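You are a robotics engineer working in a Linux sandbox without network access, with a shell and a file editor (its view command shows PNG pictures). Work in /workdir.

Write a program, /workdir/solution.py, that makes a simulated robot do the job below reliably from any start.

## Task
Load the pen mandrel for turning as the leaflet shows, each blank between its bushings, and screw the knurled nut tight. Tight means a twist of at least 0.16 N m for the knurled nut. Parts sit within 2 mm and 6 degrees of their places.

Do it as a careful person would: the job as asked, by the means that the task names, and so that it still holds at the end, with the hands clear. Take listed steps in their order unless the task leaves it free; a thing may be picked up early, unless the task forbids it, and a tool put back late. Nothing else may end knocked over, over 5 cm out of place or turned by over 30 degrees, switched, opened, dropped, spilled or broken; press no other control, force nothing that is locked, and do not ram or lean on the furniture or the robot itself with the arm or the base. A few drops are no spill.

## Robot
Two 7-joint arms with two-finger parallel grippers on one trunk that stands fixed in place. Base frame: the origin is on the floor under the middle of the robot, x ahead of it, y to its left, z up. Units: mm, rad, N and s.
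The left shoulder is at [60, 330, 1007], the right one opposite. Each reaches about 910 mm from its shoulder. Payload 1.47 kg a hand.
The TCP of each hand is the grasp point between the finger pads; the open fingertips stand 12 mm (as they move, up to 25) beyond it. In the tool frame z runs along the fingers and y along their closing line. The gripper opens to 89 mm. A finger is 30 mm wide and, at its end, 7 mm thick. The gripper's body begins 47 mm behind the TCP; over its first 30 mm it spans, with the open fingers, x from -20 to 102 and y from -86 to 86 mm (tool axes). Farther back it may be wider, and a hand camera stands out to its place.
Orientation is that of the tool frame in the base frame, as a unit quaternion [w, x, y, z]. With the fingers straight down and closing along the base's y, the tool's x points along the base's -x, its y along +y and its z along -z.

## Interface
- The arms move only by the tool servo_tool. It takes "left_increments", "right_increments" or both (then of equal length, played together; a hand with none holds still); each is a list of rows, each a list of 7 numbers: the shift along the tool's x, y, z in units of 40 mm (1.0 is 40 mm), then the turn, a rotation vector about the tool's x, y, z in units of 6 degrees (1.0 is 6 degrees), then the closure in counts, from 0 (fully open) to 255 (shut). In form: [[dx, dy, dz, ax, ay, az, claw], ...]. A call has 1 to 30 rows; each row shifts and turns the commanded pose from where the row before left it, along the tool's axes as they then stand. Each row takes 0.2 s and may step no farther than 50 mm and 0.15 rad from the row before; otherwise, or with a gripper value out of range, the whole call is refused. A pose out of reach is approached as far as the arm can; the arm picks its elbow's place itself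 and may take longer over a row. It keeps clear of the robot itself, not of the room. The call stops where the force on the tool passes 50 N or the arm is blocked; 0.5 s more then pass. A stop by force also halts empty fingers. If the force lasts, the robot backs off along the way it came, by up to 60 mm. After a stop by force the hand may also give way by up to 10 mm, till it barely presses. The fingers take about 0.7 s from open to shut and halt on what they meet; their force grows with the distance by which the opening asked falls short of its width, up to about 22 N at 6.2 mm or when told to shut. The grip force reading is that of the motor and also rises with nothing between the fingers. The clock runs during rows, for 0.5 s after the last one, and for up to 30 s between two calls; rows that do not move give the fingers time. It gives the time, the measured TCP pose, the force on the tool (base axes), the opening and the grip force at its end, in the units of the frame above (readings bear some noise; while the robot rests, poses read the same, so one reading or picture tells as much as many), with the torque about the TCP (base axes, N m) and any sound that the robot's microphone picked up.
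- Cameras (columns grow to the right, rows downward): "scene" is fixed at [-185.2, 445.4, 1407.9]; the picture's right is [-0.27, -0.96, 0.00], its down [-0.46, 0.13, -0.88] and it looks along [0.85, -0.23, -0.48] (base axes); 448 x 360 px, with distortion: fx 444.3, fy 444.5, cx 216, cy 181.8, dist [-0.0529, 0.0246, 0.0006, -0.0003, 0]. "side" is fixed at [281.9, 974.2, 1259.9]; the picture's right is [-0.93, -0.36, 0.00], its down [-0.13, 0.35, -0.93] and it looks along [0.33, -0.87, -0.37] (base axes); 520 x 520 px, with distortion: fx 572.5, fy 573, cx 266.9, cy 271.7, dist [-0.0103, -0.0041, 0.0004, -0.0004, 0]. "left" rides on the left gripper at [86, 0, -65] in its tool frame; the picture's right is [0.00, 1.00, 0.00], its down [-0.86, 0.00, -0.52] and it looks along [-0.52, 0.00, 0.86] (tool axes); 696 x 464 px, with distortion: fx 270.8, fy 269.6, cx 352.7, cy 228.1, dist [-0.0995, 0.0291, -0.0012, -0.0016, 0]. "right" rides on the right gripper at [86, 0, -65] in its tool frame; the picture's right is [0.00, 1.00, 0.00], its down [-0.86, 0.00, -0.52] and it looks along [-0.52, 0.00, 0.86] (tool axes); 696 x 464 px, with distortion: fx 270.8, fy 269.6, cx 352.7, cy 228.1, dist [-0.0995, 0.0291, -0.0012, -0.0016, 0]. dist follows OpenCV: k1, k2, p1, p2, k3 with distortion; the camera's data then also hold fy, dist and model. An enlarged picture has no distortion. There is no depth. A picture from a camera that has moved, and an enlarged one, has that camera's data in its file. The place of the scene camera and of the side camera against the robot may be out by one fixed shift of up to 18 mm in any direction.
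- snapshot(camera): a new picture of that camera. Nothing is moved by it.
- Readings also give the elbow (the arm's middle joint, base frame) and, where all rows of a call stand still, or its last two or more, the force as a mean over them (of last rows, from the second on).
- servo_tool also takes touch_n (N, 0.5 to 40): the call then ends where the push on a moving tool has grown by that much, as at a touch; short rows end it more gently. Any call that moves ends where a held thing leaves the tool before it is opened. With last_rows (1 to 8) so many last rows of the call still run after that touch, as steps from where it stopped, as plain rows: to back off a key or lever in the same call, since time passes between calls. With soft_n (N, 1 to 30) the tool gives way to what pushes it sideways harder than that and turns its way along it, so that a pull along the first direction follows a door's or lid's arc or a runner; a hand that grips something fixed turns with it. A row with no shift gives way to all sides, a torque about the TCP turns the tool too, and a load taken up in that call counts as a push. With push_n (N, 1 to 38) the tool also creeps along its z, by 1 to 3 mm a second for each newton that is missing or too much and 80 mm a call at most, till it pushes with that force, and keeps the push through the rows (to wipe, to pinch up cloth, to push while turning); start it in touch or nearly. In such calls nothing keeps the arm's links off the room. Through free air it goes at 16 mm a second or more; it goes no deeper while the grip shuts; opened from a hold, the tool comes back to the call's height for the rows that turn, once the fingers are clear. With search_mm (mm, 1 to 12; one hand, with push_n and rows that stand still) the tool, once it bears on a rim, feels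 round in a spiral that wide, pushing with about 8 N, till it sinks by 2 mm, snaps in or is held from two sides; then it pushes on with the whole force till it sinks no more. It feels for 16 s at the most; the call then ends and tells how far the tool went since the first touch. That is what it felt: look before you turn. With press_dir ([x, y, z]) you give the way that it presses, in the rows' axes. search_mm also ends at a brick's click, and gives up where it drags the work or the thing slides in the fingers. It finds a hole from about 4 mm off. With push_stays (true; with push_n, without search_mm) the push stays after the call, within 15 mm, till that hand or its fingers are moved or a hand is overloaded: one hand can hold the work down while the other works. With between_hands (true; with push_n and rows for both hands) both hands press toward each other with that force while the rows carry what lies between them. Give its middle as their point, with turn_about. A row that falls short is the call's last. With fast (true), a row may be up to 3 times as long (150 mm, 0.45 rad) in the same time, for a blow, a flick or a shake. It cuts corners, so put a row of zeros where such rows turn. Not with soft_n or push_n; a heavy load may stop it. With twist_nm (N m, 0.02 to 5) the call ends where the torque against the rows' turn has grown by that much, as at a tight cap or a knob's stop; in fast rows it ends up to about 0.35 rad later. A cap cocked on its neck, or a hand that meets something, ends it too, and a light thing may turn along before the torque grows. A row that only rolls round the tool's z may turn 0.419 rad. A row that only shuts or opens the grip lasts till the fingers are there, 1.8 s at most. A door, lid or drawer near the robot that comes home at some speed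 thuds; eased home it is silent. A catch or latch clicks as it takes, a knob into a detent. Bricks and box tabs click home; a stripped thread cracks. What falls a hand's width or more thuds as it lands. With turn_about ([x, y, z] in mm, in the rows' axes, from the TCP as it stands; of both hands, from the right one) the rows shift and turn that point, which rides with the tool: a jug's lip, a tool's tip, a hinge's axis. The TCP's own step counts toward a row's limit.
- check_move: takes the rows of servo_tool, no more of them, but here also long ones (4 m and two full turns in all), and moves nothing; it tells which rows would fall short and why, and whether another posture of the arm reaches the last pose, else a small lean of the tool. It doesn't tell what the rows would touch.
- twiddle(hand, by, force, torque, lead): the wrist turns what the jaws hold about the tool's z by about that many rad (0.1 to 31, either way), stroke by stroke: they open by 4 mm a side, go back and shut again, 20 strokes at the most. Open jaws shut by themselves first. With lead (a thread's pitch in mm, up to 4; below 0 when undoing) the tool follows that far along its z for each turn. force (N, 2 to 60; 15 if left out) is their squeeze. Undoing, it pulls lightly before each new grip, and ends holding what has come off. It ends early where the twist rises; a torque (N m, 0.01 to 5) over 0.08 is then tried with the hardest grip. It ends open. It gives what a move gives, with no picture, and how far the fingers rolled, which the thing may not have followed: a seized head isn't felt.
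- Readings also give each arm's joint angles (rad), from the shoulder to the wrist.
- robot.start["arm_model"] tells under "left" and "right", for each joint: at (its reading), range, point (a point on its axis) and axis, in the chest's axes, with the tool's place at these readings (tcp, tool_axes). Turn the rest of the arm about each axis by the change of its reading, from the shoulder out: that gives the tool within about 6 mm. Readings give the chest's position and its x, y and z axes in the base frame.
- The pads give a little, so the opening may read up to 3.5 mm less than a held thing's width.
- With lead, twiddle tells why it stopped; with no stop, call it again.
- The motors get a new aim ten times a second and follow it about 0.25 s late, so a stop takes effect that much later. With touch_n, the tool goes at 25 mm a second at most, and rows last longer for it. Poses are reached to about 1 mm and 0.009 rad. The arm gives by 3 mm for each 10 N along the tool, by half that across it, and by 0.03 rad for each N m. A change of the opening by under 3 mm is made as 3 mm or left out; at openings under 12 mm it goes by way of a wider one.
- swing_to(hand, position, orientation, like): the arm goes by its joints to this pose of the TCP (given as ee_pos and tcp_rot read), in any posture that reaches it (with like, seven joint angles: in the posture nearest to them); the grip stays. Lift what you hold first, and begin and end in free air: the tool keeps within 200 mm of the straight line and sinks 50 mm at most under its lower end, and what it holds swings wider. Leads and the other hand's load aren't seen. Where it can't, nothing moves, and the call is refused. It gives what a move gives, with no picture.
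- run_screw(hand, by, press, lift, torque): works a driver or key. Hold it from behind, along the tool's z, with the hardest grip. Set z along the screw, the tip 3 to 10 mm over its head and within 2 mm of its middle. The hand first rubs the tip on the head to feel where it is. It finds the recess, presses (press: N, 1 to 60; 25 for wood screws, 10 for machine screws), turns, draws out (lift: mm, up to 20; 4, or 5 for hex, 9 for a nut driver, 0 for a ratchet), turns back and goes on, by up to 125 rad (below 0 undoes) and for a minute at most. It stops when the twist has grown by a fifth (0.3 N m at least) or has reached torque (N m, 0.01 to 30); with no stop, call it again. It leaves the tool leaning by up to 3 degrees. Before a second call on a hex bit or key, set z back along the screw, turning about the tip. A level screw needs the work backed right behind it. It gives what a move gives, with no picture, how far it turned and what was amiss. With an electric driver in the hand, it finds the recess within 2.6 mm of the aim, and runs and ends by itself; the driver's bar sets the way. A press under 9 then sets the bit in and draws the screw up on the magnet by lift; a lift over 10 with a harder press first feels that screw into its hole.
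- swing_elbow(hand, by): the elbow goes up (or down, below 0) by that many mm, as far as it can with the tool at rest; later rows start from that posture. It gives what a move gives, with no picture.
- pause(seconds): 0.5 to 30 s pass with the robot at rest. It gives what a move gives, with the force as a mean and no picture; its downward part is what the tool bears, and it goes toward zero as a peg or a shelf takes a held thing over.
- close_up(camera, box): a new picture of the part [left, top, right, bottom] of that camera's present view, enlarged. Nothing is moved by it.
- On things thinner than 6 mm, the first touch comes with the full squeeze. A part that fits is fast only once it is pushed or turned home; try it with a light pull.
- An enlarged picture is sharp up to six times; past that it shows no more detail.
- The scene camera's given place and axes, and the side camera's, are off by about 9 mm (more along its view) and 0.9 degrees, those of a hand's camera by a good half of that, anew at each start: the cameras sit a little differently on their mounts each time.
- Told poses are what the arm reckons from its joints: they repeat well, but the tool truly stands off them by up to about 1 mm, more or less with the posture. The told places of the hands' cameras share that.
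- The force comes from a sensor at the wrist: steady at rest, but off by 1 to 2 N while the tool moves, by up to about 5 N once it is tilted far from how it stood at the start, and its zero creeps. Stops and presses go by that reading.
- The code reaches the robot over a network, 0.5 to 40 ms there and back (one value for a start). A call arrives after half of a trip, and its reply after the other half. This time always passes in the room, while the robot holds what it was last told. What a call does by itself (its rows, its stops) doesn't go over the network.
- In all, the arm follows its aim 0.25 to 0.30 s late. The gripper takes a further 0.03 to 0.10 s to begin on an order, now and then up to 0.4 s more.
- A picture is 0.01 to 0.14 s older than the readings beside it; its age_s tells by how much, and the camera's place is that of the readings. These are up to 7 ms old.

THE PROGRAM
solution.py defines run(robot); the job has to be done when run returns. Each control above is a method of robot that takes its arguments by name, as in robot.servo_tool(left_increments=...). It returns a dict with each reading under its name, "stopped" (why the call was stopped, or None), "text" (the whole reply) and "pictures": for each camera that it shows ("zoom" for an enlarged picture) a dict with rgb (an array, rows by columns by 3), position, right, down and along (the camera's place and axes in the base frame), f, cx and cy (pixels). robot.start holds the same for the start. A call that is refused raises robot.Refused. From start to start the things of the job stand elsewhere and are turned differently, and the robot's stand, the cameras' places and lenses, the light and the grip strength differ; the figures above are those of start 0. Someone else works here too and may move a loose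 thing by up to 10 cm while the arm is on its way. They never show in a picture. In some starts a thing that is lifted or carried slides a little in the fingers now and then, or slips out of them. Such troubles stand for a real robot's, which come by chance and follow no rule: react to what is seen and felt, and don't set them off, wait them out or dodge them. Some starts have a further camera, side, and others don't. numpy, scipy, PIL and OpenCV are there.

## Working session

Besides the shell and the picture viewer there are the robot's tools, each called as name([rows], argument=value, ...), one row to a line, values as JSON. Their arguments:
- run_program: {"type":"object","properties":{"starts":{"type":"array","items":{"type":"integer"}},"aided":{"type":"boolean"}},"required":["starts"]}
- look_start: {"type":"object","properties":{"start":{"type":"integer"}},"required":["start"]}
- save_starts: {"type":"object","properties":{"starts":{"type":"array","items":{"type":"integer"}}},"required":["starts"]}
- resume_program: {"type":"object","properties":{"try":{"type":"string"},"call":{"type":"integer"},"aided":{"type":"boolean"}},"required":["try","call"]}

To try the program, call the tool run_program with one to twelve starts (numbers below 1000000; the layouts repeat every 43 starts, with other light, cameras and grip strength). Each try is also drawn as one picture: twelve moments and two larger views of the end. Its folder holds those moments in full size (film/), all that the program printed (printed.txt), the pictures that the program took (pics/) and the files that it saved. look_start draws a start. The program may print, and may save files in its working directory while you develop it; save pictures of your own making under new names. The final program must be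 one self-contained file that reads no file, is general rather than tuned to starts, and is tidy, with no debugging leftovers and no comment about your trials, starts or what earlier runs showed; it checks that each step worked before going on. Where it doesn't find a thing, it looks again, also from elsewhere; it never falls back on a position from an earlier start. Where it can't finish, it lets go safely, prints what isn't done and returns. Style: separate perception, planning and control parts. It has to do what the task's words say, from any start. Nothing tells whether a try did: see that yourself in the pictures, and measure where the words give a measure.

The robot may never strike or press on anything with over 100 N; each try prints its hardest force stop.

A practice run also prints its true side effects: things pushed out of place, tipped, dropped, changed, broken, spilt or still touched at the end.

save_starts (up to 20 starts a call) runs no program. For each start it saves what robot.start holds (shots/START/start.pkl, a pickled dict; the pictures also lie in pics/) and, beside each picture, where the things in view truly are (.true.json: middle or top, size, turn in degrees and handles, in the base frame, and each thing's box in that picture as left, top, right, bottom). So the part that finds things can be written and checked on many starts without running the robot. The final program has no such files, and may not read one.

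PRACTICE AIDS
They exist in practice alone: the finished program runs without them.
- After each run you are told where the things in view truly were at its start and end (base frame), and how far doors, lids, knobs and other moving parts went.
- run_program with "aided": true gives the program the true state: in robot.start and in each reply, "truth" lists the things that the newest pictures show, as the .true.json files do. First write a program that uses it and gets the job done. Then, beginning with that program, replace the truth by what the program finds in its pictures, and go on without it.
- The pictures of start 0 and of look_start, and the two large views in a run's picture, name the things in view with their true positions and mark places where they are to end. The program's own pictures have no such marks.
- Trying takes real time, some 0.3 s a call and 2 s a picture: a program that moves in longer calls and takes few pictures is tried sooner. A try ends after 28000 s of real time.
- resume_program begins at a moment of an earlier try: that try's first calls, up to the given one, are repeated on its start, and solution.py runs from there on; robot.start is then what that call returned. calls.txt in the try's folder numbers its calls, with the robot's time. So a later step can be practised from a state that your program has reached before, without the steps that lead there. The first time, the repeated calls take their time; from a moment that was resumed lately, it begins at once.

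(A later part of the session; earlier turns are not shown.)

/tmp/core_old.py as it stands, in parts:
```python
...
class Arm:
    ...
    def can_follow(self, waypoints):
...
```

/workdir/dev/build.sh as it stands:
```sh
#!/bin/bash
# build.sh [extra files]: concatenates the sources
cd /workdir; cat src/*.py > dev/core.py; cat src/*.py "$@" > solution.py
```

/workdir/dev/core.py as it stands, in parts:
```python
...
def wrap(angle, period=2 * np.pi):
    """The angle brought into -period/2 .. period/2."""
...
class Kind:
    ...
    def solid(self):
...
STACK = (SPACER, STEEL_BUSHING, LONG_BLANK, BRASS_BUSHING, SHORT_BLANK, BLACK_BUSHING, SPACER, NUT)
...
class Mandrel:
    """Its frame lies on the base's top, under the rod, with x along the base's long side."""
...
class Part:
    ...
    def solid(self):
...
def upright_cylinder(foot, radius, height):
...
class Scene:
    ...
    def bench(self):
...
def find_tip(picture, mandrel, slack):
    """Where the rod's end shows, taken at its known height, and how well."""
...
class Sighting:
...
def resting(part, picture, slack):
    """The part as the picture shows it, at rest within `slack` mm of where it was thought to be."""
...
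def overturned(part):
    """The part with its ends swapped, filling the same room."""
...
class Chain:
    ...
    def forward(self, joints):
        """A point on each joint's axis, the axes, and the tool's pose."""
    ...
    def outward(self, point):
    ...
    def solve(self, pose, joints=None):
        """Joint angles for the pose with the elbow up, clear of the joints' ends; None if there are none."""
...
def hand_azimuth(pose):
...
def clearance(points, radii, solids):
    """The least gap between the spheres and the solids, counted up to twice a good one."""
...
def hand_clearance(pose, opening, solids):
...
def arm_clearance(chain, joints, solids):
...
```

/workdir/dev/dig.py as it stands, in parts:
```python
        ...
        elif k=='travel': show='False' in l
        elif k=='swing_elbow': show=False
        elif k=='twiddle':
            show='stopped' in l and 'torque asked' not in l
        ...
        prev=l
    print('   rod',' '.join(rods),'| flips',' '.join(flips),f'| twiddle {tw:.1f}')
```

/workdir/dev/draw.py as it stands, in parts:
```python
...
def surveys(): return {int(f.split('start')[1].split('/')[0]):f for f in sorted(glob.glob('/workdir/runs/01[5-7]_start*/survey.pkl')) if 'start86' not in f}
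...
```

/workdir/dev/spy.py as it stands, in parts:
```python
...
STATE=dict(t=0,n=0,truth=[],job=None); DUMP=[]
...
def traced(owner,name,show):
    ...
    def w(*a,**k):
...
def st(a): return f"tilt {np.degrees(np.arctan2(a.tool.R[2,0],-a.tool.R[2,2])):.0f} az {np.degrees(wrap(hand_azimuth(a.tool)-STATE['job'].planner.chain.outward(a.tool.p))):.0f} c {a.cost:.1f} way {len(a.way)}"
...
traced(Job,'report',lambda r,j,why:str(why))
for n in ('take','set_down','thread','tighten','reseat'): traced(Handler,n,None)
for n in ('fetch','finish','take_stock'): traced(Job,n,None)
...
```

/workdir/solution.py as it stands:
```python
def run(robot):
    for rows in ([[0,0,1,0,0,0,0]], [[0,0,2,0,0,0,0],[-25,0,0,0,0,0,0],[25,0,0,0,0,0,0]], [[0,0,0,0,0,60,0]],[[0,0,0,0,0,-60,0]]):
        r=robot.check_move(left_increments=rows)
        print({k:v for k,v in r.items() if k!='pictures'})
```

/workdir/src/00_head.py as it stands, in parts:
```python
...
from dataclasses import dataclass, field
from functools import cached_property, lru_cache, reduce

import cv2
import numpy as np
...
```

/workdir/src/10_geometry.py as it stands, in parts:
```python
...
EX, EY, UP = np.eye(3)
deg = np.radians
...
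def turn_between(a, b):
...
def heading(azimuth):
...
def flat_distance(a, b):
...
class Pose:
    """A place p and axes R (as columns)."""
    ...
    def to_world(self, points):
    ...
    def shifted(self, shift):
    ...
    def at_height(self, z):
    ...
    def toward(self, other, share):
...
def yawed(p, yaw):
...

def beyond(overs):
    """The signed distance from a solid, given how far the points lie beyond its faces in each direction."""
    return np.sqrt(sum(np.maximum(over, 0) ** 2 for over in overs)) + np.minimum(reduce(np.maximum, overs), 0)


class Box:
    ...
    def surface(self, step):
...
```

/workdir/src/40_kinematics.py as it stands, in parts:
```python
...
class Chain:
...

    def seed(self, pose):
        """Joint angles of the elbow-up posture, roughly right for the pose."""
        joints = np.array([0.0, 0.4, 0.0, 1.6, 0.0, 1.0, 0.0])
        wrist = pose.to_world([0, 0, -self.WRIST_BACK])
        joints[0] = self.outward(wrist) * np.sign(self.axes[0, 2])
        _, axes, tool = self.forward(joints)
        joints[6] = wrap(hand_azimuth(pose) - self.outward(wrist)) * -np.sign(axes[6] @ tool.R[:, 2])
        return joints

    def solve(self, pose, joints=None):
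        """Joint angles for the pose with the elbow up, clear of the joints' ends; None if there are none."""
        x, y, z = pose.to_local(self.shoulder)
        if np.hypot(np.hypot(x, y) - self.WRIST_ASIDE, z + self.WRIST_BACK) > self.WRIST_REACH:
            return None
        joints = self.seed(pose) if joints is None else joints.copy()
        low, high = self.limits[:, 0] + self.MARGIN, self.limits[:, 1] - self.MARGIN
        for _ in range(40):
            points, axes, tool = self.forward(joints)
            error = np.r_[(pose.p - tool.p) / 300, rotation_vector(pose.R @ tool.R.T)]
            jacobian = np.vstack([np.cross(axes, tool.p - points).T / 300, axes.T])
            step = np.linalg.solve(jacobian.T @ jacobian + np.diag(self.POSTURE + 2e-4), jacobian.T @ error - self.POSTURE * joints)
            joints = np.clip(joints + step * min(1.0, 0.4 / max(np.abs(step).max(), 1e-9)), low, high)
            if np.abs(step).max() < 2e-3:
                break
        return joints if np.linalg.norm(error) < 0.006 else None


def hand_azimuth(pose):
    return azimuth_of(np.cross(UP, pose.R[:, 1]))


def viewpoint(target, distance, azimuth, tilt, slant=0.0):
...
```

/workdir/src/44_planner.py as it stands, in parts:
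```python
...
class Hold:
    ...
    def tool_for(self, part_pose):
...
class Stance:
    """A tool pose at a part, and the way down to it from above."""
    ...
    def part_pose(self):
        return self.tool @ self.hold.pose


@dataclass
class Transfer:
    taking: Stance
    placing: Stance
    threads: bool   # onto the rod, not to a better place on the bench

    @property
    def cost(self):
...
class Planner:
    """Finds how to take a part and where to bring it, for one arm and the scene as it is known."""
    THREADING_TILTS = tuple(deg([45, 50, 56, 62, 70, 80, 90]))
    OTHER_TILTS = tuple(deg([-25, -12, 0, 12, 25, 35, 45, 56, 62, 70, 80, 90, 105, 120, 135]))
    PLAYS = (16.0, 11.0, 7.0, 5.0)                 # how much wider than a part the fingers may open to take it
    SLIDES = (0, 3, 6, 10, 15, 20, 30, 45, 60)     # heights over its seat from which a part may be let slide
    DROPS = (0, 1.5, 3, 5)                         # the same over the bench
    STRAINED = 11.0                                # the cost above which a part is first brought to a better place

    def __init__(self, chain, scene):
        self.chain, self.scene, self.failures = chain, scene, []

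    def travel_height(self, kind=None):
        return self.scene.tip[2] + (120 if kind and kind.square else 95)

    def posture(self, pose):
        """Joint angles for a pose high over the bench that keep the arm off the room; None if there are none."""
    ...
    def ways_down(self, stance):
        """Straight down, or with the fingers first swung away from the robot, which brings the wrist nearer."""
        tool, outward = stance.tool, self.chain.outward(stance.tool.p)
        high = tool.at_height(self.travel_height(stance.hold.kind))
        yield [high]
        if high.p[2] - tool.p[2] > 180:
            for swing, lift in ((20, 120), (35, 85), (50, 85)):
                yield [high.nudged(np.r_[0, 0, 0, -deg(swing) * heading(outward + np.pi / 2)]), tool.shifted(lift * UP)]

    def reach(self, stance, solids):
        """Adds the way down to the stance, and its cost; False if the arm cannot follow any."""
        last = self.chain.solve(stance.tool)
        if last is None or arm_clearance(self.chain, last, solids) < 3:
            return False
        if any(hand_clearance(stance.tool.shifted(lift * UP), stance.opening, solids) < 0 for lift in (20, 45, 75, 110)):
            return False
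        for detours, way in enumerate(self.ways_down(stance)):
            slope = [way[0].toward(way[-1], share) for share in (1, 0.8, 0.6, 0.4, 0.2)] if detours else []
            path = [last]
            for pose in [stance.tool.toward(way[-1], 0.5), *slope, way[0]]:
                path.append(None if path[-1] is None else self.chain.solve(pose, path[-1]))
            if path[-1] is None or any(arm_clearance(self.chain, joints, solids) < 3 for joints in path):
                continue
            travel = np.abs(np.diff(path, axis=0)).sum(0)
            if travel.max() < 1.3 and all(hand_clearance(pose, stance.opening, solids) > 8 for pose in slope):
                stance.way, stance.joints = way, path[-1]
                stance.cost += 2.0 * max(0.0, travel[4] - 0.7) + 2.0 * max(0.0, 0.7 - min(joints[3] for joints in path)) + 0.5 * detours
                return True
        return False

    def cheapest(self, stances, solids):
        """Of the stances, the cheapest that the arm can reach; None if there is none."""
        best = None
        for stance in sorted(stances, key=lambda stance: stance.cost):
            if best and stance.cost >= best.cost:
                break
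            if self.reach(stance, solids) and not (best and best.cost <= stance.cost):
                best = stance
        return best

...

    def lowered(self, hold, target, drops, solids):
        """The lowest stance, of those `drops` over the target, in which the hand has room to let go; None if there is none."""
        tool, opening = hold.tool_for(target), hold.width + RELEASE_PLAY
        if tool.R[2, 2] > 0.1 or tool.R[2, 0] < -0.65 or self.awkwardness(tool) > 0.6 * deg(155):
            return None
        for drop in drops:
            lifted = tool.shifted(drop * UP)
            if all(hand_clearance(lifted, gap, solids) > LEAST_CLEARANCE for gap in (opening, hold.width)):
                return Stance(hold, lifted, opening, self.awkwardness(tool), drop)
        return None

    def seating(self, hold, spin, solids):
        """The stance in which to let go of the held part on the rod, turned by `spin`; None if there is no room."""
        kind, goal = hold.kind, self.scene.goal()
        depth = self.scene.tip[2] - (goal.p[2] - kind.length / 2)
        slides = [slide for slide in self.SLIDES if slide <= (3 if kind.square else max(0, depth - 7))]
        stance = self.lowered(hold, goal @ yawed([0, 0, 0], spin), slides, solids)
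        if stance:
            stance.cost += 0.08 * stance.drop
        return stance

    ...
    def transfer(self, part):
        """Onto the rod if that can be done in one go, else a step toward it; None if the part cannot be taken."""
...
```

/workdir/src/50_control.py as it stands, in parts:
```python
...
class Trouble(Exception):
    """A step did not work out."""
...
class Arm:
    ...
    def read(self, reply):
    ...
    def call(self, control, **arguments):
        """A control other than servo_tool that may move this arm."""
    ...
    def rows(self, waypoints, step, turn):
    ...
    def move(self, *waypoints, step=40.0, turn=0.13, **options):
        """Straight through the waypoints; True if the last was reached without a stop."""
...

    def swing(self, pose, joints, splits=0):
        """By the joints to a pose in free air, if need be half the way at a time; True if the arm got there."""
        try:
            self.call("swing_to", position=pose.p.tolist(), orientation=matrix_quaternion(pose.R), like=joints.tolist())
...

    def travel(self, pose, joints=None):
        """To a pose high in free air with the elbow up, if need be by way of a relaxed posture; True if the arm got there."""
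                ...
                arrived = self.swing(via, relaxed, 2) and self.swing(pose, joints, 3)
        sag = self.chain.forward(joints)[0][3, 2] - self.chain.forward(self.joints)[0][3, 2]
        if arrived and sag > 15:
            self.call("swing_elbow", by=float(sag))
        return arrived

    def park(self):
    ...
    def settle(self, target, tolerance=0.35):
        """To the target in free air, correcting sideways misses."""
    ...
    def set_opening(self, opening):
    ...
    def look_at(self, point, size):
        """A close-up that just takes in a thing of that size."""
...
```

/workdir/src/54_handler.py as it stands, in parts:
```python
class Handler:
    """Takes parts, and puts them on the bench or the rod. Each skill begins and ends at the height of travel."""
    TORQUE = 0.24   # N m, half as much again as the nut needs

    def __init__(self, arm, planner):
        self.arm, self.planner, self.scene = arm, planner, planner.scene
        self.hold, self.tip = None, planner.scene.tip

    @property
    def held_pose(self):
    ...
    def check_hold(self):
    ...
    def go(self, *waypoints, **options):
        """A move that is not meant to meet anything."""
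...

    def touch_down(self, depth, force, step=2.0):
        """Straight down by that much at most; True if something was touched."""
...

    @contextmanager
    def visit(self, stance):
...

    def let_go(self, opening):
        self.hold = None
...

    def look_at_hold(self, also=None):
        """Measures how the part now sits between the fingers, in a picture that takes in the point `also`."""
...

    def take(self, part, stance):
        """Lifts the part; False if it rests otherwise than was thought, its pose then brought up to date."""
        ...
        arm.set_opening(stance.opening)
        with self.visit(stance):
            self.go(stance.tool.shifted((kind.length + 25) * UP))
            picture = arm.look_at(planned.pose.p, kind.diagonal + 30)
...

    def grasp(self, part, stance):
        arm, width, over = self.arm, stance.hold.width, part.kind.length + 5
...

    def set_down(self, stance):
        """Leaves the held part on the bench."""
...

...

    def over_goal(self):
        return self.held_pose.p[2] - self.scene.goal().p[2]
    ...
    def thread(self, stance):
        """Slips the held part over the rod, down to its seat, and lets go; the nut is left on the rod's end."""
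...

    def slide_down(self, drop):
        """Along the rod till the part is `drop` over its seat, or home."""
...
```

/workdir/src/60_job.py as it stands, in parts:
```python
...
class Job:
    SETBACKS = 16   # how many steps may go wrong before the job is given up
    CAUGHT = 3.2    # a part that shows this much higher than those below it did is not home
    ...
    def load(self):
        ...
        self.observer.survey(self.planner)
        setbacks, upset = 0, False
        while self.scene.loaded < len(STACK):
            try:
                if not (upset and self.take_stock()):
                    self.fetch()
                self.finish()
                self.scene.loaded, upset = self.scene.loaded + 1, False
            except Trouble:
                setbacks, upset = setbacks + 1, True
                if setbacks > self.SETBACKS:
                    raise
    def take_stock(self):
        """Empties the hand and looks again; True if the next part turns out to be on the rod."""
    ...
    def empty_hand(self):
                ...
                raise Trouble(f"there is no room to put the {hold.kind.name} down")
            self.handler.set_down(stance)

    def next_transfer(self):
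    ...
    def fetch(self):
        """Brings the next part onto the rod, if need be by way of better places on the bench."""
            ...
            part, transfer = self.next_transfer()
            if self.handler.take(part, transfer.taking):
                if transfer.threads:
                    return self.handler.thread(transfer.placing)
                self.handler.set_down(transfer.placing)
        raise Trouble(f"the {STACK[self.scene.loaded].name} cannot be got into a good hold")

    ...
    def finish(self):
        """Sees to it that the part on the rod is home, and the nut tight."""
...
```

resume_program(try="032_start192", call=1, aided=true)

```text
start 192: the program ran to its end; ended at 5 s after 4 calls; force stops 0; side effects: none; picture: runs/034_start192/film.png
truly, at the start (base frame, mm): spacer middle [549.0, -256.0, 737.0], turned -132.0 degrees; steel bushing middle [610.0, -21.0, 754.0], turned -72.0 degrees; long pen blank middle [637.0, -376.0, 759.0], turned -44.0 degrees; brass bushing middle [626.0, -69.0, 758.0], turned -72.0 degrees; short pen blank middle [606.0, -474.0, 769.0], turned -106.0 degrees; black bushing middle [641.0, -116.0, 754.0], turned -72.0 degrees; spacer middle [557.0, -191.0, 737.0], turned 164.0 degrees; knurled nut middle [706.0, -111.0, 752.0], turned 97.0 degrees; bushing board middle [650.0, -61.0, 743.0], turned -72.0 degrees
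truly, at the end (base frame, mm): spacer middle [549.0, -256.0, 737.0], turned -132.0 degrees; steel bushing middle [610.0, -21.0, 754.0], turned -72.0 degrees; long pen blank middle [637.0, -376.0, 759.0], turned -44.0 degrees; brass bushing middle [626.0, -69.0, 758.0], turned -72.0 degrees; short pen blank middle [606.0, -474.0, 769.0], turned -106.0 degrees; black bushing middle [641.0, -116.0, 754.0], turned -72.0 degrees; spacer middle [557.0, -191.0, 737.0], turned 164.0 degrees; knurled nut middle [706.0, -111.0, 752.0], turned 97.0 degrees
me': 'steel bushing', 'centre': [610.0, -21.0, 754.0], 'size': [14.0, 13.0, 19.0], 'yaw': -72.0, 'tilt': 0, 'foot_top_z': [745.0, 764.0]}, {'name': 'long pen blank', 'centre': [637.0, -376.0, 759.0], 'size': [22.0, 22.0, 58.0], 'yaw': -44.0, 'tilt': 0, 'foot_top_z': [730.0, 788.0]}, {'name': 'brass bushing', 'centre': [626.0, -69.0, 758.0], 'size': [17.0, 16.0, 26.0], 'yaw': -72.0, 'tilt': 0, 'foot_top_z': [745.0, 771.0]}, {'name': 'short pen blank', 'centre': [606.0, -474.0, 769.0], 'size': [22.0, 22.0, 48.0], 'yaw': -106.0, 'tilt': 0, 'foot_top_z': [745.0, 793.0]}, {'name': 'black bushing', 'centre': [641.0, -116.0, 754.0], 'size': [16.0, 15.0, 19.0], 'yaw': -72.0, 'tilt': 0, 'foot_top_z': [745.0, 764.0]}, {'name': 'spacer', 'centre': [557.0, -191.0, 737.0], 'size': [15.0, 14.0, 14.0], 'yaw': 164.0, 'tilt': 0, 'foot_top_z': [730.0, 744.0]}, {'name': 'knurled nut', 'centre': [706.0, -111.0, 752.0], 'size': [26.0, 26.0, 15.0], 'yaw': 97.0, 'tilt': 0, 'foot_top_z': [745.0, 760.0]}]}
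{'stopped': None, 'text': "left hand would fall short: row 1 (row 1: the arm would meet the robot's body; short by 0.0 mm and 1.134 rad; another posture of the arm reaches the last pose)", 'left hand would fall short': "row 1 (row 1: the arm would meet the robot's body; short by 0.0 mm and 1.134 rad; another posture of the arm reaches the last pose)", 'truth': [{'name': 'spacer', 'centre': [549.0, -256.0, 737.0], 'size': [15.0, 14.0, 14.0], 'yaw': -132.0, 'tilt': 0, 'foot_top_z': [730.0, 744.0]}, {'name': 'steel bushing', 'centre': [610.0, -21.0, 754.0], 'size': [14.0, 13.0, 19.0], 'yaw': -72.0, 'tilt': 0, 'foot_top_z': [745.0, 764.0]}, {'name': 'long pen blank', 'centre': [637.0, -376.0, 759.0], 'size': [22.0, 22.0, 58.0], 'yaw': -44.0, 'tilt': 0, 'foot_top_z': [730.0, 788.0]}, {'name': 'brass bushing', 'centre': [626.0, -69.0, 758.0], 'size': [17.0, 16.0, 26.0], 'yaw': -72.0, 'tilt': 0, 'foot_top_z': [745.0, 771.0]}, {'name': 'short pen blank', 'centre': [606.0, -474.0, 769.0], 'size': [22.0, 22.0, 48.0], 'yaw': -106.0, 'tilt': 0, 'foot_top_z': [745.0, 793.0]}, {'name': 'black bushing', 'centre': [641.0, -116.0, 754.0], 'size': [16.0, 15.0, 19.0], 'yaw': -72.0, 'tilt': 0, 'foot_top_z': [745.0, 764.0]}, {'name': 'spacer', 'centre': [557.0, -191.0, 737.0], 'size': [15.0, 14.0, 14.0], 'yaw': 164.0, 'tilt': 0, 'foot_top_z': [730.0, 744.0]}, {'name': 'knurled nut', 'centre': [706.0, -111.0, 752.0], 'size': [26.0, 26.0, 15.0], 'yaw': 97.0, 'tilt': 0, 'foot_top_z': [745.0, 760.0]}]}
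```

```bash
cd /workdir && cp -r src dev/src_v1 && python3 - <<'E'
import re
def sub(path, old, new, n=1):
    s=open(path).read(); assert s.count(old)>=1,(path,old); 
    if n==1: assert s.count(old)==1,(path,old,s.count(old))
    open(path,'w').write(s.replace(old,new))
P='src/44_planner.py'
sub(P,'''        return self.tool @ self.hold.pose


@dataclass
class Transfer:''','''        return self.tool @ self.hold.pose

    def over(self, point, height, back=0.0):
        """The tool pose shifted till the part's lower end is that high over the point and that far toward the hand."""
        lower_end = self.part_pose.to_world([0, 0, -self.hold.kind.length / 2])
        return self.tool.shifted(point + height * UP - back * heading(hand_azimuth(self.tool)) - lower_end)


@dataclass
class Transfer:''')
sub(P,'''    STRAINED = 11.0  ''','''    LIFTS = (20, 35, 55, 80, 110)                  # heights by which a part may be lifted to cross the bench
    HEADROOM = 70.0                                # how far the hand must be able to rise from such a crossing
    STRAINED = 11.0  ''')
sub(P,'''    def lowered(self, hold, target, drops, solids):''','''    def lowered(self, hold, target, drops, solids, room=LEAST_CLEARANCE):''')
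sub(P,'''solids) > LEAST_CLEARANCE for gap in (opening, hold.width)):''','''solids) > room for gap in (opening, hold.width)):''')
sub(P,'''    def seating(self, hold, spin, solids):''','''    def seating(self, hold, spin, solids, room=LEAST_CLEARANCE):''')
sub(P,'''        slides = [slide for slide in self.SLIDES if slide <= (3 if kind.square else max(0, depth - 7))]
        stance = self.lowered(hold, goal @ yawed([0, 0, 0], spin), slides, solids)
        if stance:
            stance.cost += 0.08 * stance.drop
''','''        slides = [slide for slide in self.SLIDES if slide <= (10 if kind.square else max(0, depth - 7))]
        stance = self.lowered(hold, goal @ yawed([0, 0, 0], spin), slides, solids, room)
        if stance:
            stance.cost += 0.08 * stance.drop + 2.0 * kind.square * max(0, stance.drop - 3)
''')
s=open(P).read().rstrip('\n')
s+='''

    # ---- carrying

    def low_routes(self, hold, tool, joints, transfer):
        """Clear routes that take the held part from the tool pose to over its new place, the lowest first.
        Each goes up, across the bench and, if it leads to the rod, up beside that and over its end."""
        scene, kind, placing = self.scene, hold.kind, transfer.placing
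        solids = scene.solids() + [upright_cylinder(scene.mandrel.p, Mandrel.FLANGE[0], Mandrel.TIP[1])]
        for lift in self.LIFTS:
            start = tool.shifted(lift * UP)
            if self.chain.solve(start.shifted(self.HEADROOM * UP), joints) is None:
                return
            if transfer.threads:
                tops = [placing.over(scene.tip, 40, back) for back in (60, 110, 160)]
                routes = [[start, top.at_height(start.p[2]), top, placing.over(scene.tip, 40, kind.radius + 14)] for top in tops]
            else:
                routes = [[start, placing.tool.at_height(max(start.p[2], placing.tool.p[2] + 40))]]
            for route in routes:
                if self.has_room(hold, route[:3], solids) and self.leads_to(placing, [tool, *route], joints, solids):
                    yield route

    @staticmethod
    def has_room(hold, route, solids):
        """Whether the hand and its part keep well clear of the solids all along the route."""
        body = hold.pose.to_world(Box(Pose([0, 0, 0]), hold.kind.solid().half).surface(5.0))
        return all(min(clearance(pose.to_world(body), 0.0, solids), hand_clearance(pose, hold.width, solids)) > 8
                   for pose in along(route, 12.0))

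    def leads_to(self, stance, route, joints, solids):
        """Whether the arm follows the route smoothly from these joint angles into the stance's posture."""
        for pose in along(route, 35.0):
            last, joints = joints, self.chain.solve(pose, joints)
            if joints is None or np.abs(joints - last).max() > 0.45 or arm_clearance(self.chain, joints, solids) < 5:
                return False
        wanted = self.chain.solve(route[-1], stance.joints)
        return wanted is not None and np.abs(joints - wanted).max() < 0.5
'''
open(P,'w').write(s)
sub('src/10_geometry.py','''def beyond(overs):''','''def along(route, step):
    """Poses on the straight legs between those of the route, so close that a hand moves by about `step` between them."""
    yield route[0]
    for a, b in zip(route, route[1:]):
        count = int(np.ceil((np.linalg.norm(b.p - a.p) + 150 * turn_between(a.R, b.R)) / step))
        yield from (a.toward(b, (k + 1) / count) for k in range(count))


def beyond(overs):''')
C='src/50_control.py'
sub(C,'''    def swing(self, pose, joints, splits=0):''','''    def can_follow(self, waypoints):
        reply = self.robot.check_move(**{f"{self.side}_increments": self.rows(waypoints, 120.0, 0.4)})
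        return not any("fall short" in key for key in reply)

    def swing(self, pose, joints, splits=0):''')
sub(C,'''        sag = self.chain.forward(joints)[0][3, 2] - self.chain.forward(self.joints)[0][3, 2]
        if arrived and sag > 15:
            self.call("swing_elbow", by=float(sag))
        return arrived
''','''        if arrived:
            self.raise_elbow(joints)
        return arrived

    def raise_elbow(self, joints):
        """To where it would be with these joint angles, if it has sunk below that."""
        sag = self.chain.forward(joints)[0][3, 2] - self.chain.forward(self.joints)[0][3, 2]
        if sag > 15:
            self.call("swing_elbow", by=float(sag))
''')
H='src/54_handler.py'
s=open(H).read()
a=s.index('    @contextmanager'); b=s.index('    def let_go')
s=s[:a]+'''    def descend(self, stance):
        """Through free air to the top of the stance's way, and down it."""
        arrived = self.arm.travel(stance.way[0], stance.joints)
        self.check_hold()
        if not arrived:
            self.planner.failures.append(stance.tool)
            raise Trouble("the arm found no way there")
        self.way_out = stance.way[::-1]
        if stance.way[1:]:
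            self.go(*stance.way[1:], step=30)

    def rise(self):
        """Straight up, and along the way out to the height of travel."""
        arm = self.arm
        way, self.way_out = [pose.at_height(max(pose.p[2], arm.aim.p[2])) for pose in self.way_out], []
        for _ in range(3 if way else 0):
            if arm.move(arm.aim.at_height(way[0].p[2]), *way, step=30):
                break

    @contextmanager
    def visit(self, stance):
        """Down to over the stance, and back up afterwards, whatever has happened."""
        try:
            self.descend(stance)
            yield
        finally:
            self.rise()

'''+s[b:]
a=s.index('    def take(self'); b=s.index('    def grasp')
s=s[:a]+'''    def shift(self, part, transfer):
        """Carries the transfer out; False if the part rests otherwise than was thought, and nothing was done."""
        self.arm.set_opening(transfer.taking.opening)
        with self.visit(transfer.taking):
            if not self.take(part, transfer.taking):
                return False
            self.carry(transfer)
            (self.thread if transfer.threads else self.set_down)(transfer.placing)
        return True

    def take(self, part, stance):
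        """Looks at the part, brings its pose up to date and closes on it; False if the stance does not suit that pose."""
        kind, planned = part.kind, Part(part.kind, stance.part_pose)
        self.go(stance.tool.shifted((kind.length + 25) * UP))
        picture = self.arm.look_at(planned.pose.p, kind.diagonal + 30)
        seen = resting(planned, picture, 6)
        other_way = Sighting(None, 0.0) if kind.reversible else resting(overturned(planned), picture, 6)
        if max(seen.score, other_way.score) < 0.2:
            raise Trouble(f"the {kind.name} is no longer where it was")
        if other_way.score > 1.15 * seen.score:
            part.pose = other_way.part.pose
            return False
        part.pose = seen.part.pose
        tool = stance.hold.tool_for(part.pose)
        if np.linalg.norm(tool.p - stance.tool.p) > 4 or turn_between(tool.R, stance.tool.R) > deg(8):
            return False
        self.grasp(part, Stance(stance.hold, tool, stance.opening, stance.cost))
        self.scene.parts.remove(part)
        return True

'''+s[b:]
a=s.index('    def set_down'); b=s.index('    def over_goal')
s=s[:a]+'''    def carry(self, transfer):
        """Lifts the held part and brings it over its new place; low where there is room, so that it has not far to fall."""
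        arm, placing = self.arm, transfer.placing
        route = next(filter(arm.can_follow, self.planner.low_routes(self.hold, arm.aim, arm.joints, transfer)), None)
        self.go(arm.aim.shifted(20 * UP), step=5)
        if route is None:
            self.rise()
            self.check_hold()
            return self.descend(placing)
        start, end, *climb = route
        self.way_out = [end.shifted(Planner.HEADROOM * UP), *climb, *placing.way[::-1]]
        self.go(start, start, end, end, *climb, step=30)
        self.way_out = placing.way[::-1]
        arm.raise_elbow(arm.chain.solve(route[-1], placing.joints))

    def set_down(self, stance):
        """Leaves the held part on the bench."""
        kind, target = self.hold.kind, stance.part_pose
        self.go(stance.tool.shifted(40 * UP))
        self.look_at_hold()
        tool = self.hold.tool_for(target)
        self.go(tool.shifted(35 * UP), tool.shifted(12 * UP), step=15)
        self.touch_down(20 + stance.drop, 3)
        self.let_go(stance.opening)
        self.scene.parts.append(Part(kind, target.shifted(-stance.drop * UP)))

    # ---- the rod

    def line_up(self, stance):
        """Brings the part upright just over the rod, by sight; gives the stance for the hold as it now is."""
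        scene, kind, seating = self.scene, self.hold.kind, self.planner.seating
        spin, solids = stance.part_pose.yaw - scene.mandrel.yaw, scene.solids()
        for _ in range(3):
            self.go(stance.over(self.tip, 10, kind.radius + 14))
            tip, score = find_tip(self.look_at_hold(also=self.tip), scene.mandrel, 4.0)
            self.tip = tip if score > 0.5 else self.tip
            stance = seating(self.hold, spin, solids) or seating(self.hold, spin, solids, room=0.0)
            if stance is None:
                raise Trouble(f"the {kind.name} has slid too far in the fingers")
            if turn_between(stance.tool.R, self.arm.pose.R) < deg(3):
                break
        self.go(stance.over(self.tip, 12))
        self.arm.settle(stance.over(self.tip, 4))
        self.check_hold()
        return stance

'''+s[b:]
a=s.index('        with self.visit(stance):\n            for _ in range(3):'); b=s.index('    def slide_down')
body=s[a:b].split('\n',1)[1]
s=s[:a]+re.sub(r'(?m)^    ','',body)+s[b:]
s=s.replace('''        self.hold, self.tip = None, planner.scene.tip
''','''        self.hold, self.tip = None, planner.scene.tip
        self.way_out = []   # poses that lead from where the hand is back to the height of travel
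''').replace('''Takes parts, and puts them on the bench or the rod. Each skill begins and ends at the height of travel.''','''Takes parts, and puts them on the bench or the rod. Each visit begins and ends at the height of travel.''')
open(H,'w').write(s)
J='src/60_job.py'
sub(J,'''            self.handler.set_down(stance)
''','''            with self.handler.visit(stance):
                self.handler.set_down(stance)
''')
sub(J,'''            if self.handler.take(part, transfer.taking):
                if transfer.threads:
                    return self.handler.thread(transfer.placing)
                self.handler.set_down(transfer.placing)
''','''            if self.handler.shift(part, transfer) and transfer.threads:
                return
''')
sub(J,'''    SETBACKS = 16   # how many steps may go wrong before the job is given up''','''    SETBACKS = 8    # how often it may go wrong with one part before the job is given up''')
sub(J,'''        setbacks, upset = 0, False
        while self.scene.loaded < len(STACK):
            try:
                if not (upset and self.take_stock()):
                    self.fetch()
                self.finish()
                self.scene.loaded, upset = self.scene.loaded + 1, False
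            except Trouble:
                setbacks, upset = setbacks + 1, True
''','''        setbacks = 0
        while self.scene.loaded < len(STACK):
            try:
                if not (setbacks and self.take_stock()):
                    self.fetch()
                self.finish()
                self.scene.loaded, setbacks = self.scene.loaded + 1, 0
            except Trouble:
                setbacks += 1
''')
sub('dev/spy.py',"for n in ('take','set_down','thread','tighten','reseat'): traced(Handler,n,None)","""for n in ('take','carry','set_down','thread','tighten','reseat'): traced(Handler,n,None)
def sh_follow(r,arm,route): STATE['route']=f"lift {route[0].p[2]-arm.aim.p[2]:.0f} across {flat_distance(route[0].p,route[1].p):.0f} turn {np.degrees(turn_between(route[0].R,route[1].R)):.0f}"+(f" back {flat_distance(route[2].p,route[3].p):.0f}" if route[2:] else ''); return f"{r} "+STATE['route']
traced(Arm,'can_follow',sh_follow)
traced(Handler,'descend',lambda r,h,s: h.hold and 'HIGH carry')
traced(Arm,'raise_elbow',lambda r,arm,q: STATE['job'].handler and STATE['job'].handler.hold and np.abs(arm.joints-q).max()>.3 and f"wanted {q} got {arm.joints}")""")
sub('dev/dig.py',"        elif k=='swing_elbow': show=False","        elif k=='swing_elbow': show=False\n        elif k=='can_follow': show='False' in l; lifts+=[w[3]]*(not show)")
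sub('dev/dig.py',"tw=0\n","tw=0; lifts=[]\n")
sub('dev/dig.py',"f'| twiddle {tw:.1f}')","f'| twiddle {tw:.1f} | lifts',' '.join(lifts))")
E
sed -n '/def thread/,/def slide_down/p' src/54_handler.py; cat dev/t_plan.py | head -70
```

```text
    def thread(self, stance):
        """Slips the held part over the rod, down to its seat, and lets go; the nut is left on the rod's end."""
        for _ in range(3):
            stance = self.line_up(stance)
            if self.enter():
                break
            self.go(self.arm.aim.shifted(15 * UP), step=10)
        else:
            raise Trouble(f"the {self.hold.kind.name} does not go onto the rod")
        if self.hold.kind is not NUT:
            self.slide_down(stance.drop)
        self.let_go(stance.opening)

    def slide_down(self, drop):
import sys,time; sys.path.insert(0,'/workdir/dev')
from draw import *
verbose='-v' in sys.argv
for s in ([int(a) for a in sys.argv[1:] if a!='-v'] or surveys()):
    pl=scene(s); sc=pl.scene; out=f'{s}'; t0=time.time()
    for i,k in enumerate(STACK):
        sc.loaded=i
        for n in range(4):
            part=min([p for p in sc.parts if p.kind is k],key=lambda p:flat_distance(p.pose.p,sc.mandrel.p))
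            t=pl.transfer(part)
            if verbose or not t or not t.threads or t.cost>8: print('   ',s,k.name,describe(pl,t))
            if not t or t.threads: break
            part.pose=t.placing.part_pose.shifted(-t.placing.drop*UP)
        out+=f' {t.cost:.1f}/{t.placing.drop}' if t else ' NONE'
        sc.parts.remove(part)
    print(out,f'{time.time()-t0:.0f}s',flush=True)
```

```bash
cd /workdir && python3 - <<'E'
p='src/44_planner.py'; s=open(p).read()
s=s.replace("        if high.p[2] - tool.p[2] > 180:\n","        if high.p[2] - tool.p[2] > 180 and flat_distance(stance.part_pose.p, self.scene.tip) > 20:\n")
s=s.replace('"""Straight down, or with the fingers first swung away from the robot, which brings the wrist nearer."""','"""Straight down; off the rod also with the fingers first swung away from the robot, which brings the wrist nearer."""')
open(p,'w').write(s)
E
dev/build.sh dev/spy.py; cat > dev/t_route.py <<'E'
import sys,time; sys.path.insert(0,'/workdir/dev')
from draw import *
for s in ([int(a) for a in sys.argv[1:]] or surveys()):
    pl=scene(s); sc=pl.scene; out=f'{s}'; tm=0
    for i,k in enumerate(STACK):
        sc.loaded=i
        for n in range(4):
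            part=min([p for p in sc.parts if p.kind is k],key=lambda p:flat_distance(p.pose.p,sc.mandrel.p))
            t=pl.transfer(part)
            if not t: break
            sc.parts.remove(part); t0=time.process_time()
            r=next(pl.low_routes(t.taking.hold,t.taking.tool,pl.chain.solve(t.taking.tool),t),None); tm=max(tm,time.process_time()-t0)
            out+=' '+('' if t.threads else 'b')+('HIGH' if r is None else f"{r[0].p[2]-t.taking.tool.p[2]:.0f}"+(f"/{flat_distance(r[2].p,sc.tip):.0f}" if r[2:] else ''))
            if t.threads: break
            part.pose=t.placing.part_pose.shifted(-t.placing.drop*UP); sc.parts.append(part)
    print(out,f'max {tm:.1f}s',flush=True)
E
timeout 560 python3 dev/t_route.py
```

```text
87 HIGH 35/74 20/67 20/74 20/75 HIGH 20/74 HIGH max 1.7s
89 HIGH HIGH HIGH 110/74 HIGH HIGH HIGH HIGH max 1.6s
100 HIGH HIGH HIGH HIGH HIGH HIGH 35/67 HIGH max 1.6s
101 HIGH 20/124 HIGH 20/74 HIGH 20/74 HIGH 20/73 max 1.9s
104 HIGH 20/124 HIGH 20/74 HIGH HIGH 20/117 20/73 max 1.2s
108 b110 55/74 HIGH 20/67 35/74 20/75 HIGH 20/74 HIGH max 1.7s
109 HIGH HIGH HIGH HIGH HIGH HIGH HIGH HIGH max 1.7s
129 HIGH HIGH HIGH HIGH HIGH HIGH 35/69 20/72 max 1.7s
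90 HIGH 20/174 HIGH 20/74 HIGH HIGH HIGH HIGH max 2.0s
91 HIGH b110 20/124 HIGH HIGH HIGH 20/74 HIGH 35/117 max 1.5s
92 HIGH 20/74 bHIGH 55/75 20/174 HIGH HIGH HIGH HIGH max 2.0s
94 35/82 HIGH HIGH HIGH HIGH HIGH HIGH 20/73 max 1.5s
97 bHIGH HIGH 35/72 HIGH HIGH HIGH HIGH HIGH 20/73 max 1.7s
98 HIGH HIGH HIGH HIGH HIGH HIGH HIGH HIGH max 1.7s
106 20/74 20/174 HIGH 20/124 20/75 20/74 HIGH HIGH max 1.2s
107 HIGH HIGH HIGH HIGH HIGH 20/67 HIGH 20/73 max 1.9s
113 20/124 HIGH HIGH HIGH HIGH 20/74 20/117 HIGH max 1.7s
117 HIGH HIGH HIGH HIGH HIGH HIGH HIGH HIGH max 2.0s
122 HIGH HIGH HIGH HIGH HIGH HIGH HIGH HIGH max 1.8s
123 HIGH 20/124 HIGH 20/124 HIGH 20/74 HIGH 20/73 max 1.6s
124 20/74 HIGH bHIGH HIGH 20/174 20/75 HIGH 20/74 HIGH max 2.0s
125 HIGH HIGH HIGH HIGH HIGH 35/74 HIGH HIGH max 1.9s
126 20/74 HIGH HIGH 35/124 20/75 20/124 HIGH HIGH max 2.0s
127 bHIGH HIGH 35/74 HIGH 20/124 HIGH HIGH 20/124 HIGH max 2.0s
128 35/72 35/74 HIGH HIGH HIGH 20/124 HIGH 20/73 max 1.7s
130 HIGH 35/74 20/67 20/74 20/75 HIGH 20/74 HIGH max 1.7s
```

```bash
cd /workdir && cat > dev/t_route2.py <<'E'
import sys,time; sys.path.insert(0,'/workdir/dev')
from draw import *
for s in [int(a) for a in sys.argv[1:]]:
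    pl=scene(s); sc=pl.scene
    for i,k in enumerate(STACK[:4]):
        sc.loaded=i
        part=min([p for p in sc.parts if p.kind is k],key=lambda p:flat_distance(p.pose.p,sc.mandrel.p))
        t=pl.transfer(part); sc.parts.remove(part)
        if not t.threads: continue
        hold=t.taking.hold; tool=t.taking.tool
        solids=sc.solids()+[upright_cylinder(sc.mandrel.p,16,193)]
        for lift in (35,80):
            start=tool.shifted(lift*UP); top=t.placing.over(sc.tip,40,110); route=[start,top.at_height(start.p[2]),top,t.placing.over(sc.tip,40,k.radius+14)]
            room=pl.has_room(hold,route[:3],solids)
            j=pl.chain.solve(tool); why='ok'
            for n,pose in enumerate(along([tool,*route],35)):
                last,j=j,pl.chain.solve(pose,j)
                if j is None: why=f'none at {n} {last}'; break
                if np.abs(j-last).max()>.45: why=f'jump at {n} {last} {j}'; break
                if arm_clearance(pl.chain,j,solids)<5: why=f'arm at {n}'; break
            else: why=f'end {j} {pl.chain.solve(route[-1],t.placing.joints)}'
            print(s,k.name,lift,room,pl.chain.solve(start.shifted(70*UP)) is not None,why)
E
python3 dev/t_route2.py 109 117
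```

```text
109 spacer 35 False True none at 4 [ 0.33  0.41 -0.02  2.33 -2.07  0.84  2.75]
109 spacer 80 True True none at 7 [ 0.25  0.22 -0.    2.45 -2.24  0.73  2.72]
109 steel bushing 35 True True none at 6 [-0.48  0.26  0.02  2.52  1.69  1.   -2.73]
109 steel bushing 80 True True none at 11 [-0.2   0.06  0.    2.6   2.29  0.72 -2.74]
109 long blank 35 False True end [-0.4   0.49 -0.07  1.7  -1.8  -1.06  1.1 ] [-0.27  0.06  0.    2.12  1.4   0.89 -1.99]
109 long blank 80 False True end [-0.4   0.49 -0.07  1.7  -1.8  -1.06  1.1 ] [-0.27  0.06  0.    2.12  1.4   0.89 -1.99]
109 brass bushing 35 True True none at 4 [-0.42  0.23  0.01  2.54  1.78  0.96 -2.73]
109 brass bushing 80 True True none at 8 [-0.2   0.01  0.    2.65  2.23  0.73 -2.71]
117 spacer 35 False True none at 5 [-0.22  0.32 -0.    2.4  -2.23  0.67  2.74]
117 spacer 80 True True none at 8 [-0.28  0.17  0.01  2.44 -2.36  0.53  2.69]
117 steel bushing 35 True True none at 10 [-0.43  0.25  0.02  2.54  1.81  0.96 -2.75]
117 steel bushing 80 True True none at 14 [-0.21  0.03  0.    2.65  2.26  0.74 -2.74]
117 long blank 35 False True none at 3 [ 0.23  0.54 -0.01  2.03 -2.31  0.62  2.68]
117 long blank 80 False True none at 6 [ 0.13  0.4   0.02  2.1  -2.49  0.51  2.71]
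117 brass bushing 35 True True none at 5 [-0.44  0.21  0.01  2.57  1.85  0.94 -2.75]
117 brass bushing 80 True True none at 9 [-0.21 -0.    0.    2.66  2.28  0.71 -2.73]
```

```bash
cd /workdir && python3 - <<'E'
def sub(path, old, new):
    s=open(path).read(); assert s.count(old)==1,(path,old,s.count(old))
    open(path,'w').write(s.replace(old,new))
K='src/40_kinematics.py'
sub(K,'''    def seed(self, pose):
        """Joint angles of the elbow-up posture, roughly right for the pose."""
        joints = np.array([0.0, 0.4, 0.0, 1.6, 0.0, 1.0, 0.0])''','''    def seed(self, pose, bend=1.0):
        """Joint angles of the elbow-up posture with that bend of the wrist, roughly right for the pose."""
        joints = np.array([0.0, 0.4, 0.0, 1.6, 0.0, bend, 0.0])''')
sub(K,'''        return joints if np.linalg.norm(error) < 0.006 else None
''','''        return joints if np.linalg.norm(error) < 0.006 else None

    def solutions(self, pose):
        """Joint angles for the pose with the wrist bent one way and the other; those with the least rolled forearm first."""
        found = (self.solve(pose, self.seed(pose, bend)) for bend in (1.0, -1.0))
        return sorted((joints for joints in found if joints is not None), key=lambda joints: abs(joints[4]))
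''')
P='src/44_planner.py'
s=open(P).read()
a=s.index('    def reach(self'); b=s.index('    def cheapest')
s=s[:a]+'''    def follow(self, poses, joints, solids):
        """The joint angles that go on from these through the poses; None if the arm cannot, or would touch something."""
        path = [joints]
        for pose in poses:
            path.append(self.chain.solve(pose, path[-1]))
            if path[-1] is None or arm_clearance(self.chain, path[-1], solids) < 3:
                return None
        return np.array(path)

    def reach(self, stance, solids):
        """Adds the way down to the stance, and its cost; False if the arm cannot follow any."""
        postures = self.chain.solutions(stance.tool)
        if not postures or any(hand_clearance(stance.tool.shifted(lift * UP), stance.opening, solids) < 0 for lift in (20, 45, 75, 110)):
            return False
        for joints, (detours, way) in product(postures, enumerate(self.ways_down(stance))):
            slope = [way[0].toward(way[-1], share) for share in (1, 0.8, 0.6, 0.4, 0.2)] if detours else []
            path = self.follow([stance.tool, stance.tool.toward(way[-1], 0.5), *slope, way[0]], joints, solids)
            if path is None:
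                continue
            travel = np.abs(np.diff(path, axis=0)).sum(0)
            if travel.max() < 1.3 and all(hand_clearance(pose, stance.opening, solids) > 8 for pose in slope):
                stance.way, stance.joints = way, path[-1]
                stance.cost += 2.0 * max(0.0, travel[4] - 0.7) + 2.0 * max(0.0, 0.7 - path[:, 3].min()) + 0.5 * detours
                return True
        return False

'''+s[b:]
a=s.index('    def leads_to')
s=s[:a]+'''    def is_smooth(self, route, joints, solids):
        """Whether the arm gets along the route from these joint angles without a quick turn of any joint."""
        path = self.follow(along(route, 35.0), joints, solids)
        return path is not None and np.abs(np.diff(path, axis=0)).max() < 0.45
'''
s=s.replace("if self.has_room(hold, route[:3], solids) and self.leads_to(placing, [tool, *route], joints, solids):","if self.has_room(hold, route[:3], solids) and self.is_smooth([tool, *route, *placing.way[::-1]], joints, solids):")
open(P,'w').write(s)
sub('src/00_head.py','from functools import cached_property, lru_cache, reduce\n','from functools import cached_property, lru_cache, reduce\nfrom itertools import product\n')
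sub('src/54_handler.py','arm.raise_elbow(arm.chain.solve(route[-1], placing.joints))','arm.raise_elbow(arm.chain.solve(arm.pose, arm.joints))')
sub('src/50_control.py','''        sag = self.chain.forward(joints)[0][3, 2] - self.chain.forward(self.joints)[0][3, 2]
''','''        sag = 0 if joints is None else self.chain.forward(joints)[0][3, 2] - self.chain.forward(self.joints)[0][3, 2]
''')
sub('dev/t_route.py','pl.chain.solve(t.taking.tool)','low(pl,t.taking)')
sub('dev/t_route.py','for s in (','def low(pl,st): return pl.follow(along([*st.way,st.tool],35),st.joints,[])[-1]\nfor s in (')
E
dev/build.sh dev/spy.py; python3 -c "
import sys; sys.path.insert(0,'dev')
from draw import *
print(scene(109).chain.limits.T)"; timeout 560 python3 dev/t_route.py
```

```text
[[-3.05 -2.02 -3.05 -0.05 -3.05 -1.66 -3.05]
 [ 3.05  2.06  3.05  3.16  3.05  3.11  3.05]]
87 HIGH 35/74 20/67 20/74 20/75 HIGH 20/74 HIGH max 1.8s
89 35/74 35/74 HIGH 35/74 HIGH 20/67 35/74 20/72 max 0.4s
100 HIGH 35/74 HIGH 35/74 HIGH 20/67 35/74 20/72 max 1.2s
101 35/74 20/124 HIGH 20/74 HIGH 20/74 HIGH 20/73 max 2.0s
104 35/75 20/124 HIGH 20/74 HIGH HIGH 35/74 20/73 max 1.3s
108 b110 55/74 HIGH 20/67 35/74 20/75 20/74 20/74 HIGH max 1.8s
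109 35/74 35/74 HIGH 35/74 HIGH 20/67 55/74 20/72 max 0.5s
129 20/124 35/72 HIGH 35/67 HIGH 20/74 35/74 20/72 max 0.3s
90 HIGH 20/174 20/75 20/74 20/75 HIGH 35/167 HIGH max 2.2s
91 HIGH 35/72 HIGH 20/167 HIGH 20/74 35/74 35/117 max 0.8s
92 HIGH 20/74 b80 55/75 20/174 20/75 HIGH HIGH HIGH max 2.1s
94 35/82 35/74 HIGH 20/67 HIGH 20/117 HIGH 20/73 max 1.5s
97 bHIGH HIGH 35/72 HIGH 35/74 35/175 20/74 55/117 20/73 max 1.5s
98 HIGH 35/74 HIGH 20/174 HIGH 20/67 55/74 20/69 max 0.5s
106 20/74 20/174 35/75 20/124 20/75 20/74 HIGH HIGH max 1.4s
107 35/74 35/74 HIGH 35/74 HIGH 20/74 35/74 20/73 max 0.5s
113 20/124 35/74 HIGH 35/67 HIGH 20/74 35/74 20/73 max 0.4s
117 35/72 35/74 HIGH 35/74 HIGH 20/74 35/167 20/73 max 0.5s
122 HIGH 35/72 HIGH 35/74 HIGH 20/67 55/74 20/72 max 0.7s
123 HIGH 20/124 HIGH 20/124 20/75 20/74 HIGH 20/73 max 1.8s
124 20/74 HIGH bHIGH HIGH 20/174 20/75 HIGH 20/74 HIGH max 2.2s
125 35/74 35/74 20/125 20/124 HIGH 35/74 35/74 20/72 max 0.4sTraceback (most recent call last):
  File "/workdir/dev/t_route.py", line 13, in <module>
    r=next(pl.low_routes(t.taking.hold,t.taking.tool,low(pl,t.taking),t),None); tm=max(tm,time.process_time()-t0)
                                                     ~~~^^^^^^^^^^^^^
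  File "/workdir/dev/t_route.py", line 3, in low
    def low(pl,st): return pl.follow(along([*st.way,st.tool],35),st.joints,[])[-1]
                           ~~~~~~~~~~~~~~~~~~~~~~~~~~~~~~~~~~~~~~~~~~~~~~~~~~~^^^^
TypeError: 'NoneType' object is not subscriptable
```

```bash
cd /workdir && cat > dev/t_route2.py <<'E'
import sys,time; sys.path.insert(0,'/workdir/dev')
from draw import *
def low(pl,st):
    p=pl.follow(along([*st.way,st.tool],35),st.joints,[]); return pl.chain.solutions(st.tool)[0] if p is None else p[-1]
for s in [int(a) for a in sys.argv[1:]]:
    pl=scene(s); sc=pl.scene
    for i,k in enumerate(STACK):
        sc.loaded=i
        part=min([p for p in sc.parts if p.kind is k],key=lambda p:flat_distance(p.pose.p,sc.mandrel.p))
        t=pl.transfer(part); sc.parts.remove(part)
        if not t.threads: continue
        hold=t.taking.hold; tool=t.taking.tool; j0=low(pl,t.taking)
        if next(pl.low_routes(hold,tool,j0,t),None): continue
        solids=sc.solids()+[upright_cylinder(sc.mandrel.p,16,193)]
        for lift in (80,):
            start=tool.shifted(lift*UP); top=t.placing.over(sc.tip,40,110); route=[start,top.at_height(start.p[2]),top,t.placing.over(sc.tip,40,k.radius+14)]
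            room=pl.has_room(hold,route[:3],solids)
            j=j0; why='ok'; poses=list(along([tool,*route,*t.placing.way[::-1]],35))
            for n,pose in enumerate(poses):
                last,j=j,pl.chain.solve(pose,j)
                if j is None: why=f'none at {n}/{len(poses)} {last}'; break
                if np.abs(j-last).max()>.45: why=f'jump at {n}/{len(poses)} {last} {j}'; break
                if arm_clearance(pl.chain,j,solids)<3: why=f'arm at {n}'; break
            az=lambda p:np.degrees(wrap(hand_azimuth(p)-pl.chain.outward(p.p)))
            print(s,k.name,room,pl.chain.solve(start.shifted(70*UP),j0) is not None,f'az {az(tool):.0f}>{az(top):.0f}',j0[4:],why)
E
python3 dev/t_route2.py 87 100 90 92 124 
```

```text
87 spacer True True az -80>-9 [-1.08  1.28  2.35] none at 11/22 [ 0.34  0.2  -0.    2.4  -2.27  0.67  2.68]
87 black bushing True True az -86>29 [0.   0.66 1.5 ] jump at 7/27 [ 0.17  0.23 -0.03  2.29 -0.52  0.28  1.61] [ 0.11  0.22 -0.05  2.33 -1.04  0.13  1.95]
87 knurled nut True True az -45>10 [-1.46  0.57  2.21] none at 10/21 [-0.08  0.24  0.15  2.17 -2.59  0.06  2.57]
100 spacer True True az -81>2 [ 1.    1.21 -2.32] none at 12/24 [-0.08  0.19 -0.01  2.41  2.35  0.52 -2.68]
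100 long blank False True az 94>-52 [-0.7   1.39  2.14] none at 14/30 [-0.26  0.33  0.19  2.07 -2.48  0.05  2.42]
100 short blank False True az 22>-52 [-0.92  0.29  1.27] jump at 6/29 [ 0.23  0.88 -0.16  1.37 -0.96  0.08  1.17] [ 0.38  0.82 -0.3   1.6  -0.13 -0.12  0.4 ]
90 spacer True True az -6>-83 [ 0.2  -1.01 -0.01] none at 12/24 [ 0.79  1.18  0.15  1.08  1.79 -1.28 -0.95]
90 black bushing False True az -5>4 [ 0.28 -0.33 -0.12] jump at 12/19 [ 0.    0.03  0.02  2.53 -0.72 -0.26  0.53] [ 0.1   0.06 -0.1   2.14 -2.31 -0.26  2.14]
90 knurled nut False True az -5>4 [ 0.22 -0.21 -0.05] jump at 13/20 [ 0.02  0.04  0.02  2.55 -0.63 -0.27  0.45] [ 0.08  0.06 -0.1   2.17 -2.17 -0.25  1.99]
92 spacer False True az -63>10 [-1.15  1.09  2.01] none at 12/26 [ 0.27  0.4   0.01  2.15 -2.42  0.58  2.71]
92 black bushing True True az -2>9 [ 0.09 -0.52 -0.03] jump at 10/18 [-0.16  0.12  0.03  2.55 -0.79 -0.39  0.46] [-0.2   0.06  0.01  2.44 -1.28 -0.32  0.94]
92 spacer True True az 43>-9 [ 1.29  0.52 -1.97] none at 15/28 [ 0.55  0.32 -0.2   2.11  2.64  0.08 -2.59]
92 knurled nut True True az -3>9 [ 0.12 -0.42 -0.05] jump at 12/19 [-0.2   0.07  0.02  2.47 -1.18 -0.33  0.84] [-0.17  0.04 -0.02  2.26 -1.87 -0.33  1.56]
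124 steel bushing True True az -59>10 [-1.4   0.97  2.35] none at 11/25 [ 0.37  0.28  0.01  2.3  -2.4   0.6   2.71]
124 black bushing True True az -3>9 [ 0.12 -0.47 -0.04] jump at 10/18 [-0.15  0.13  0.03  2.56 -0.77 -0.39  0.45] [-0.2   0.06  0.01  2.45 -1.25 -0.33  0.91]
124 knurled nut False True az -2>9 [ 0.08 -0.37 -0.03] jump at 12/19 [-0.2   0.07  0.02  2.47 -1.16 -0.33  0.82] [-0.17  0.05 -0.02  2.27 -1.85 -0.33  1.54]
```

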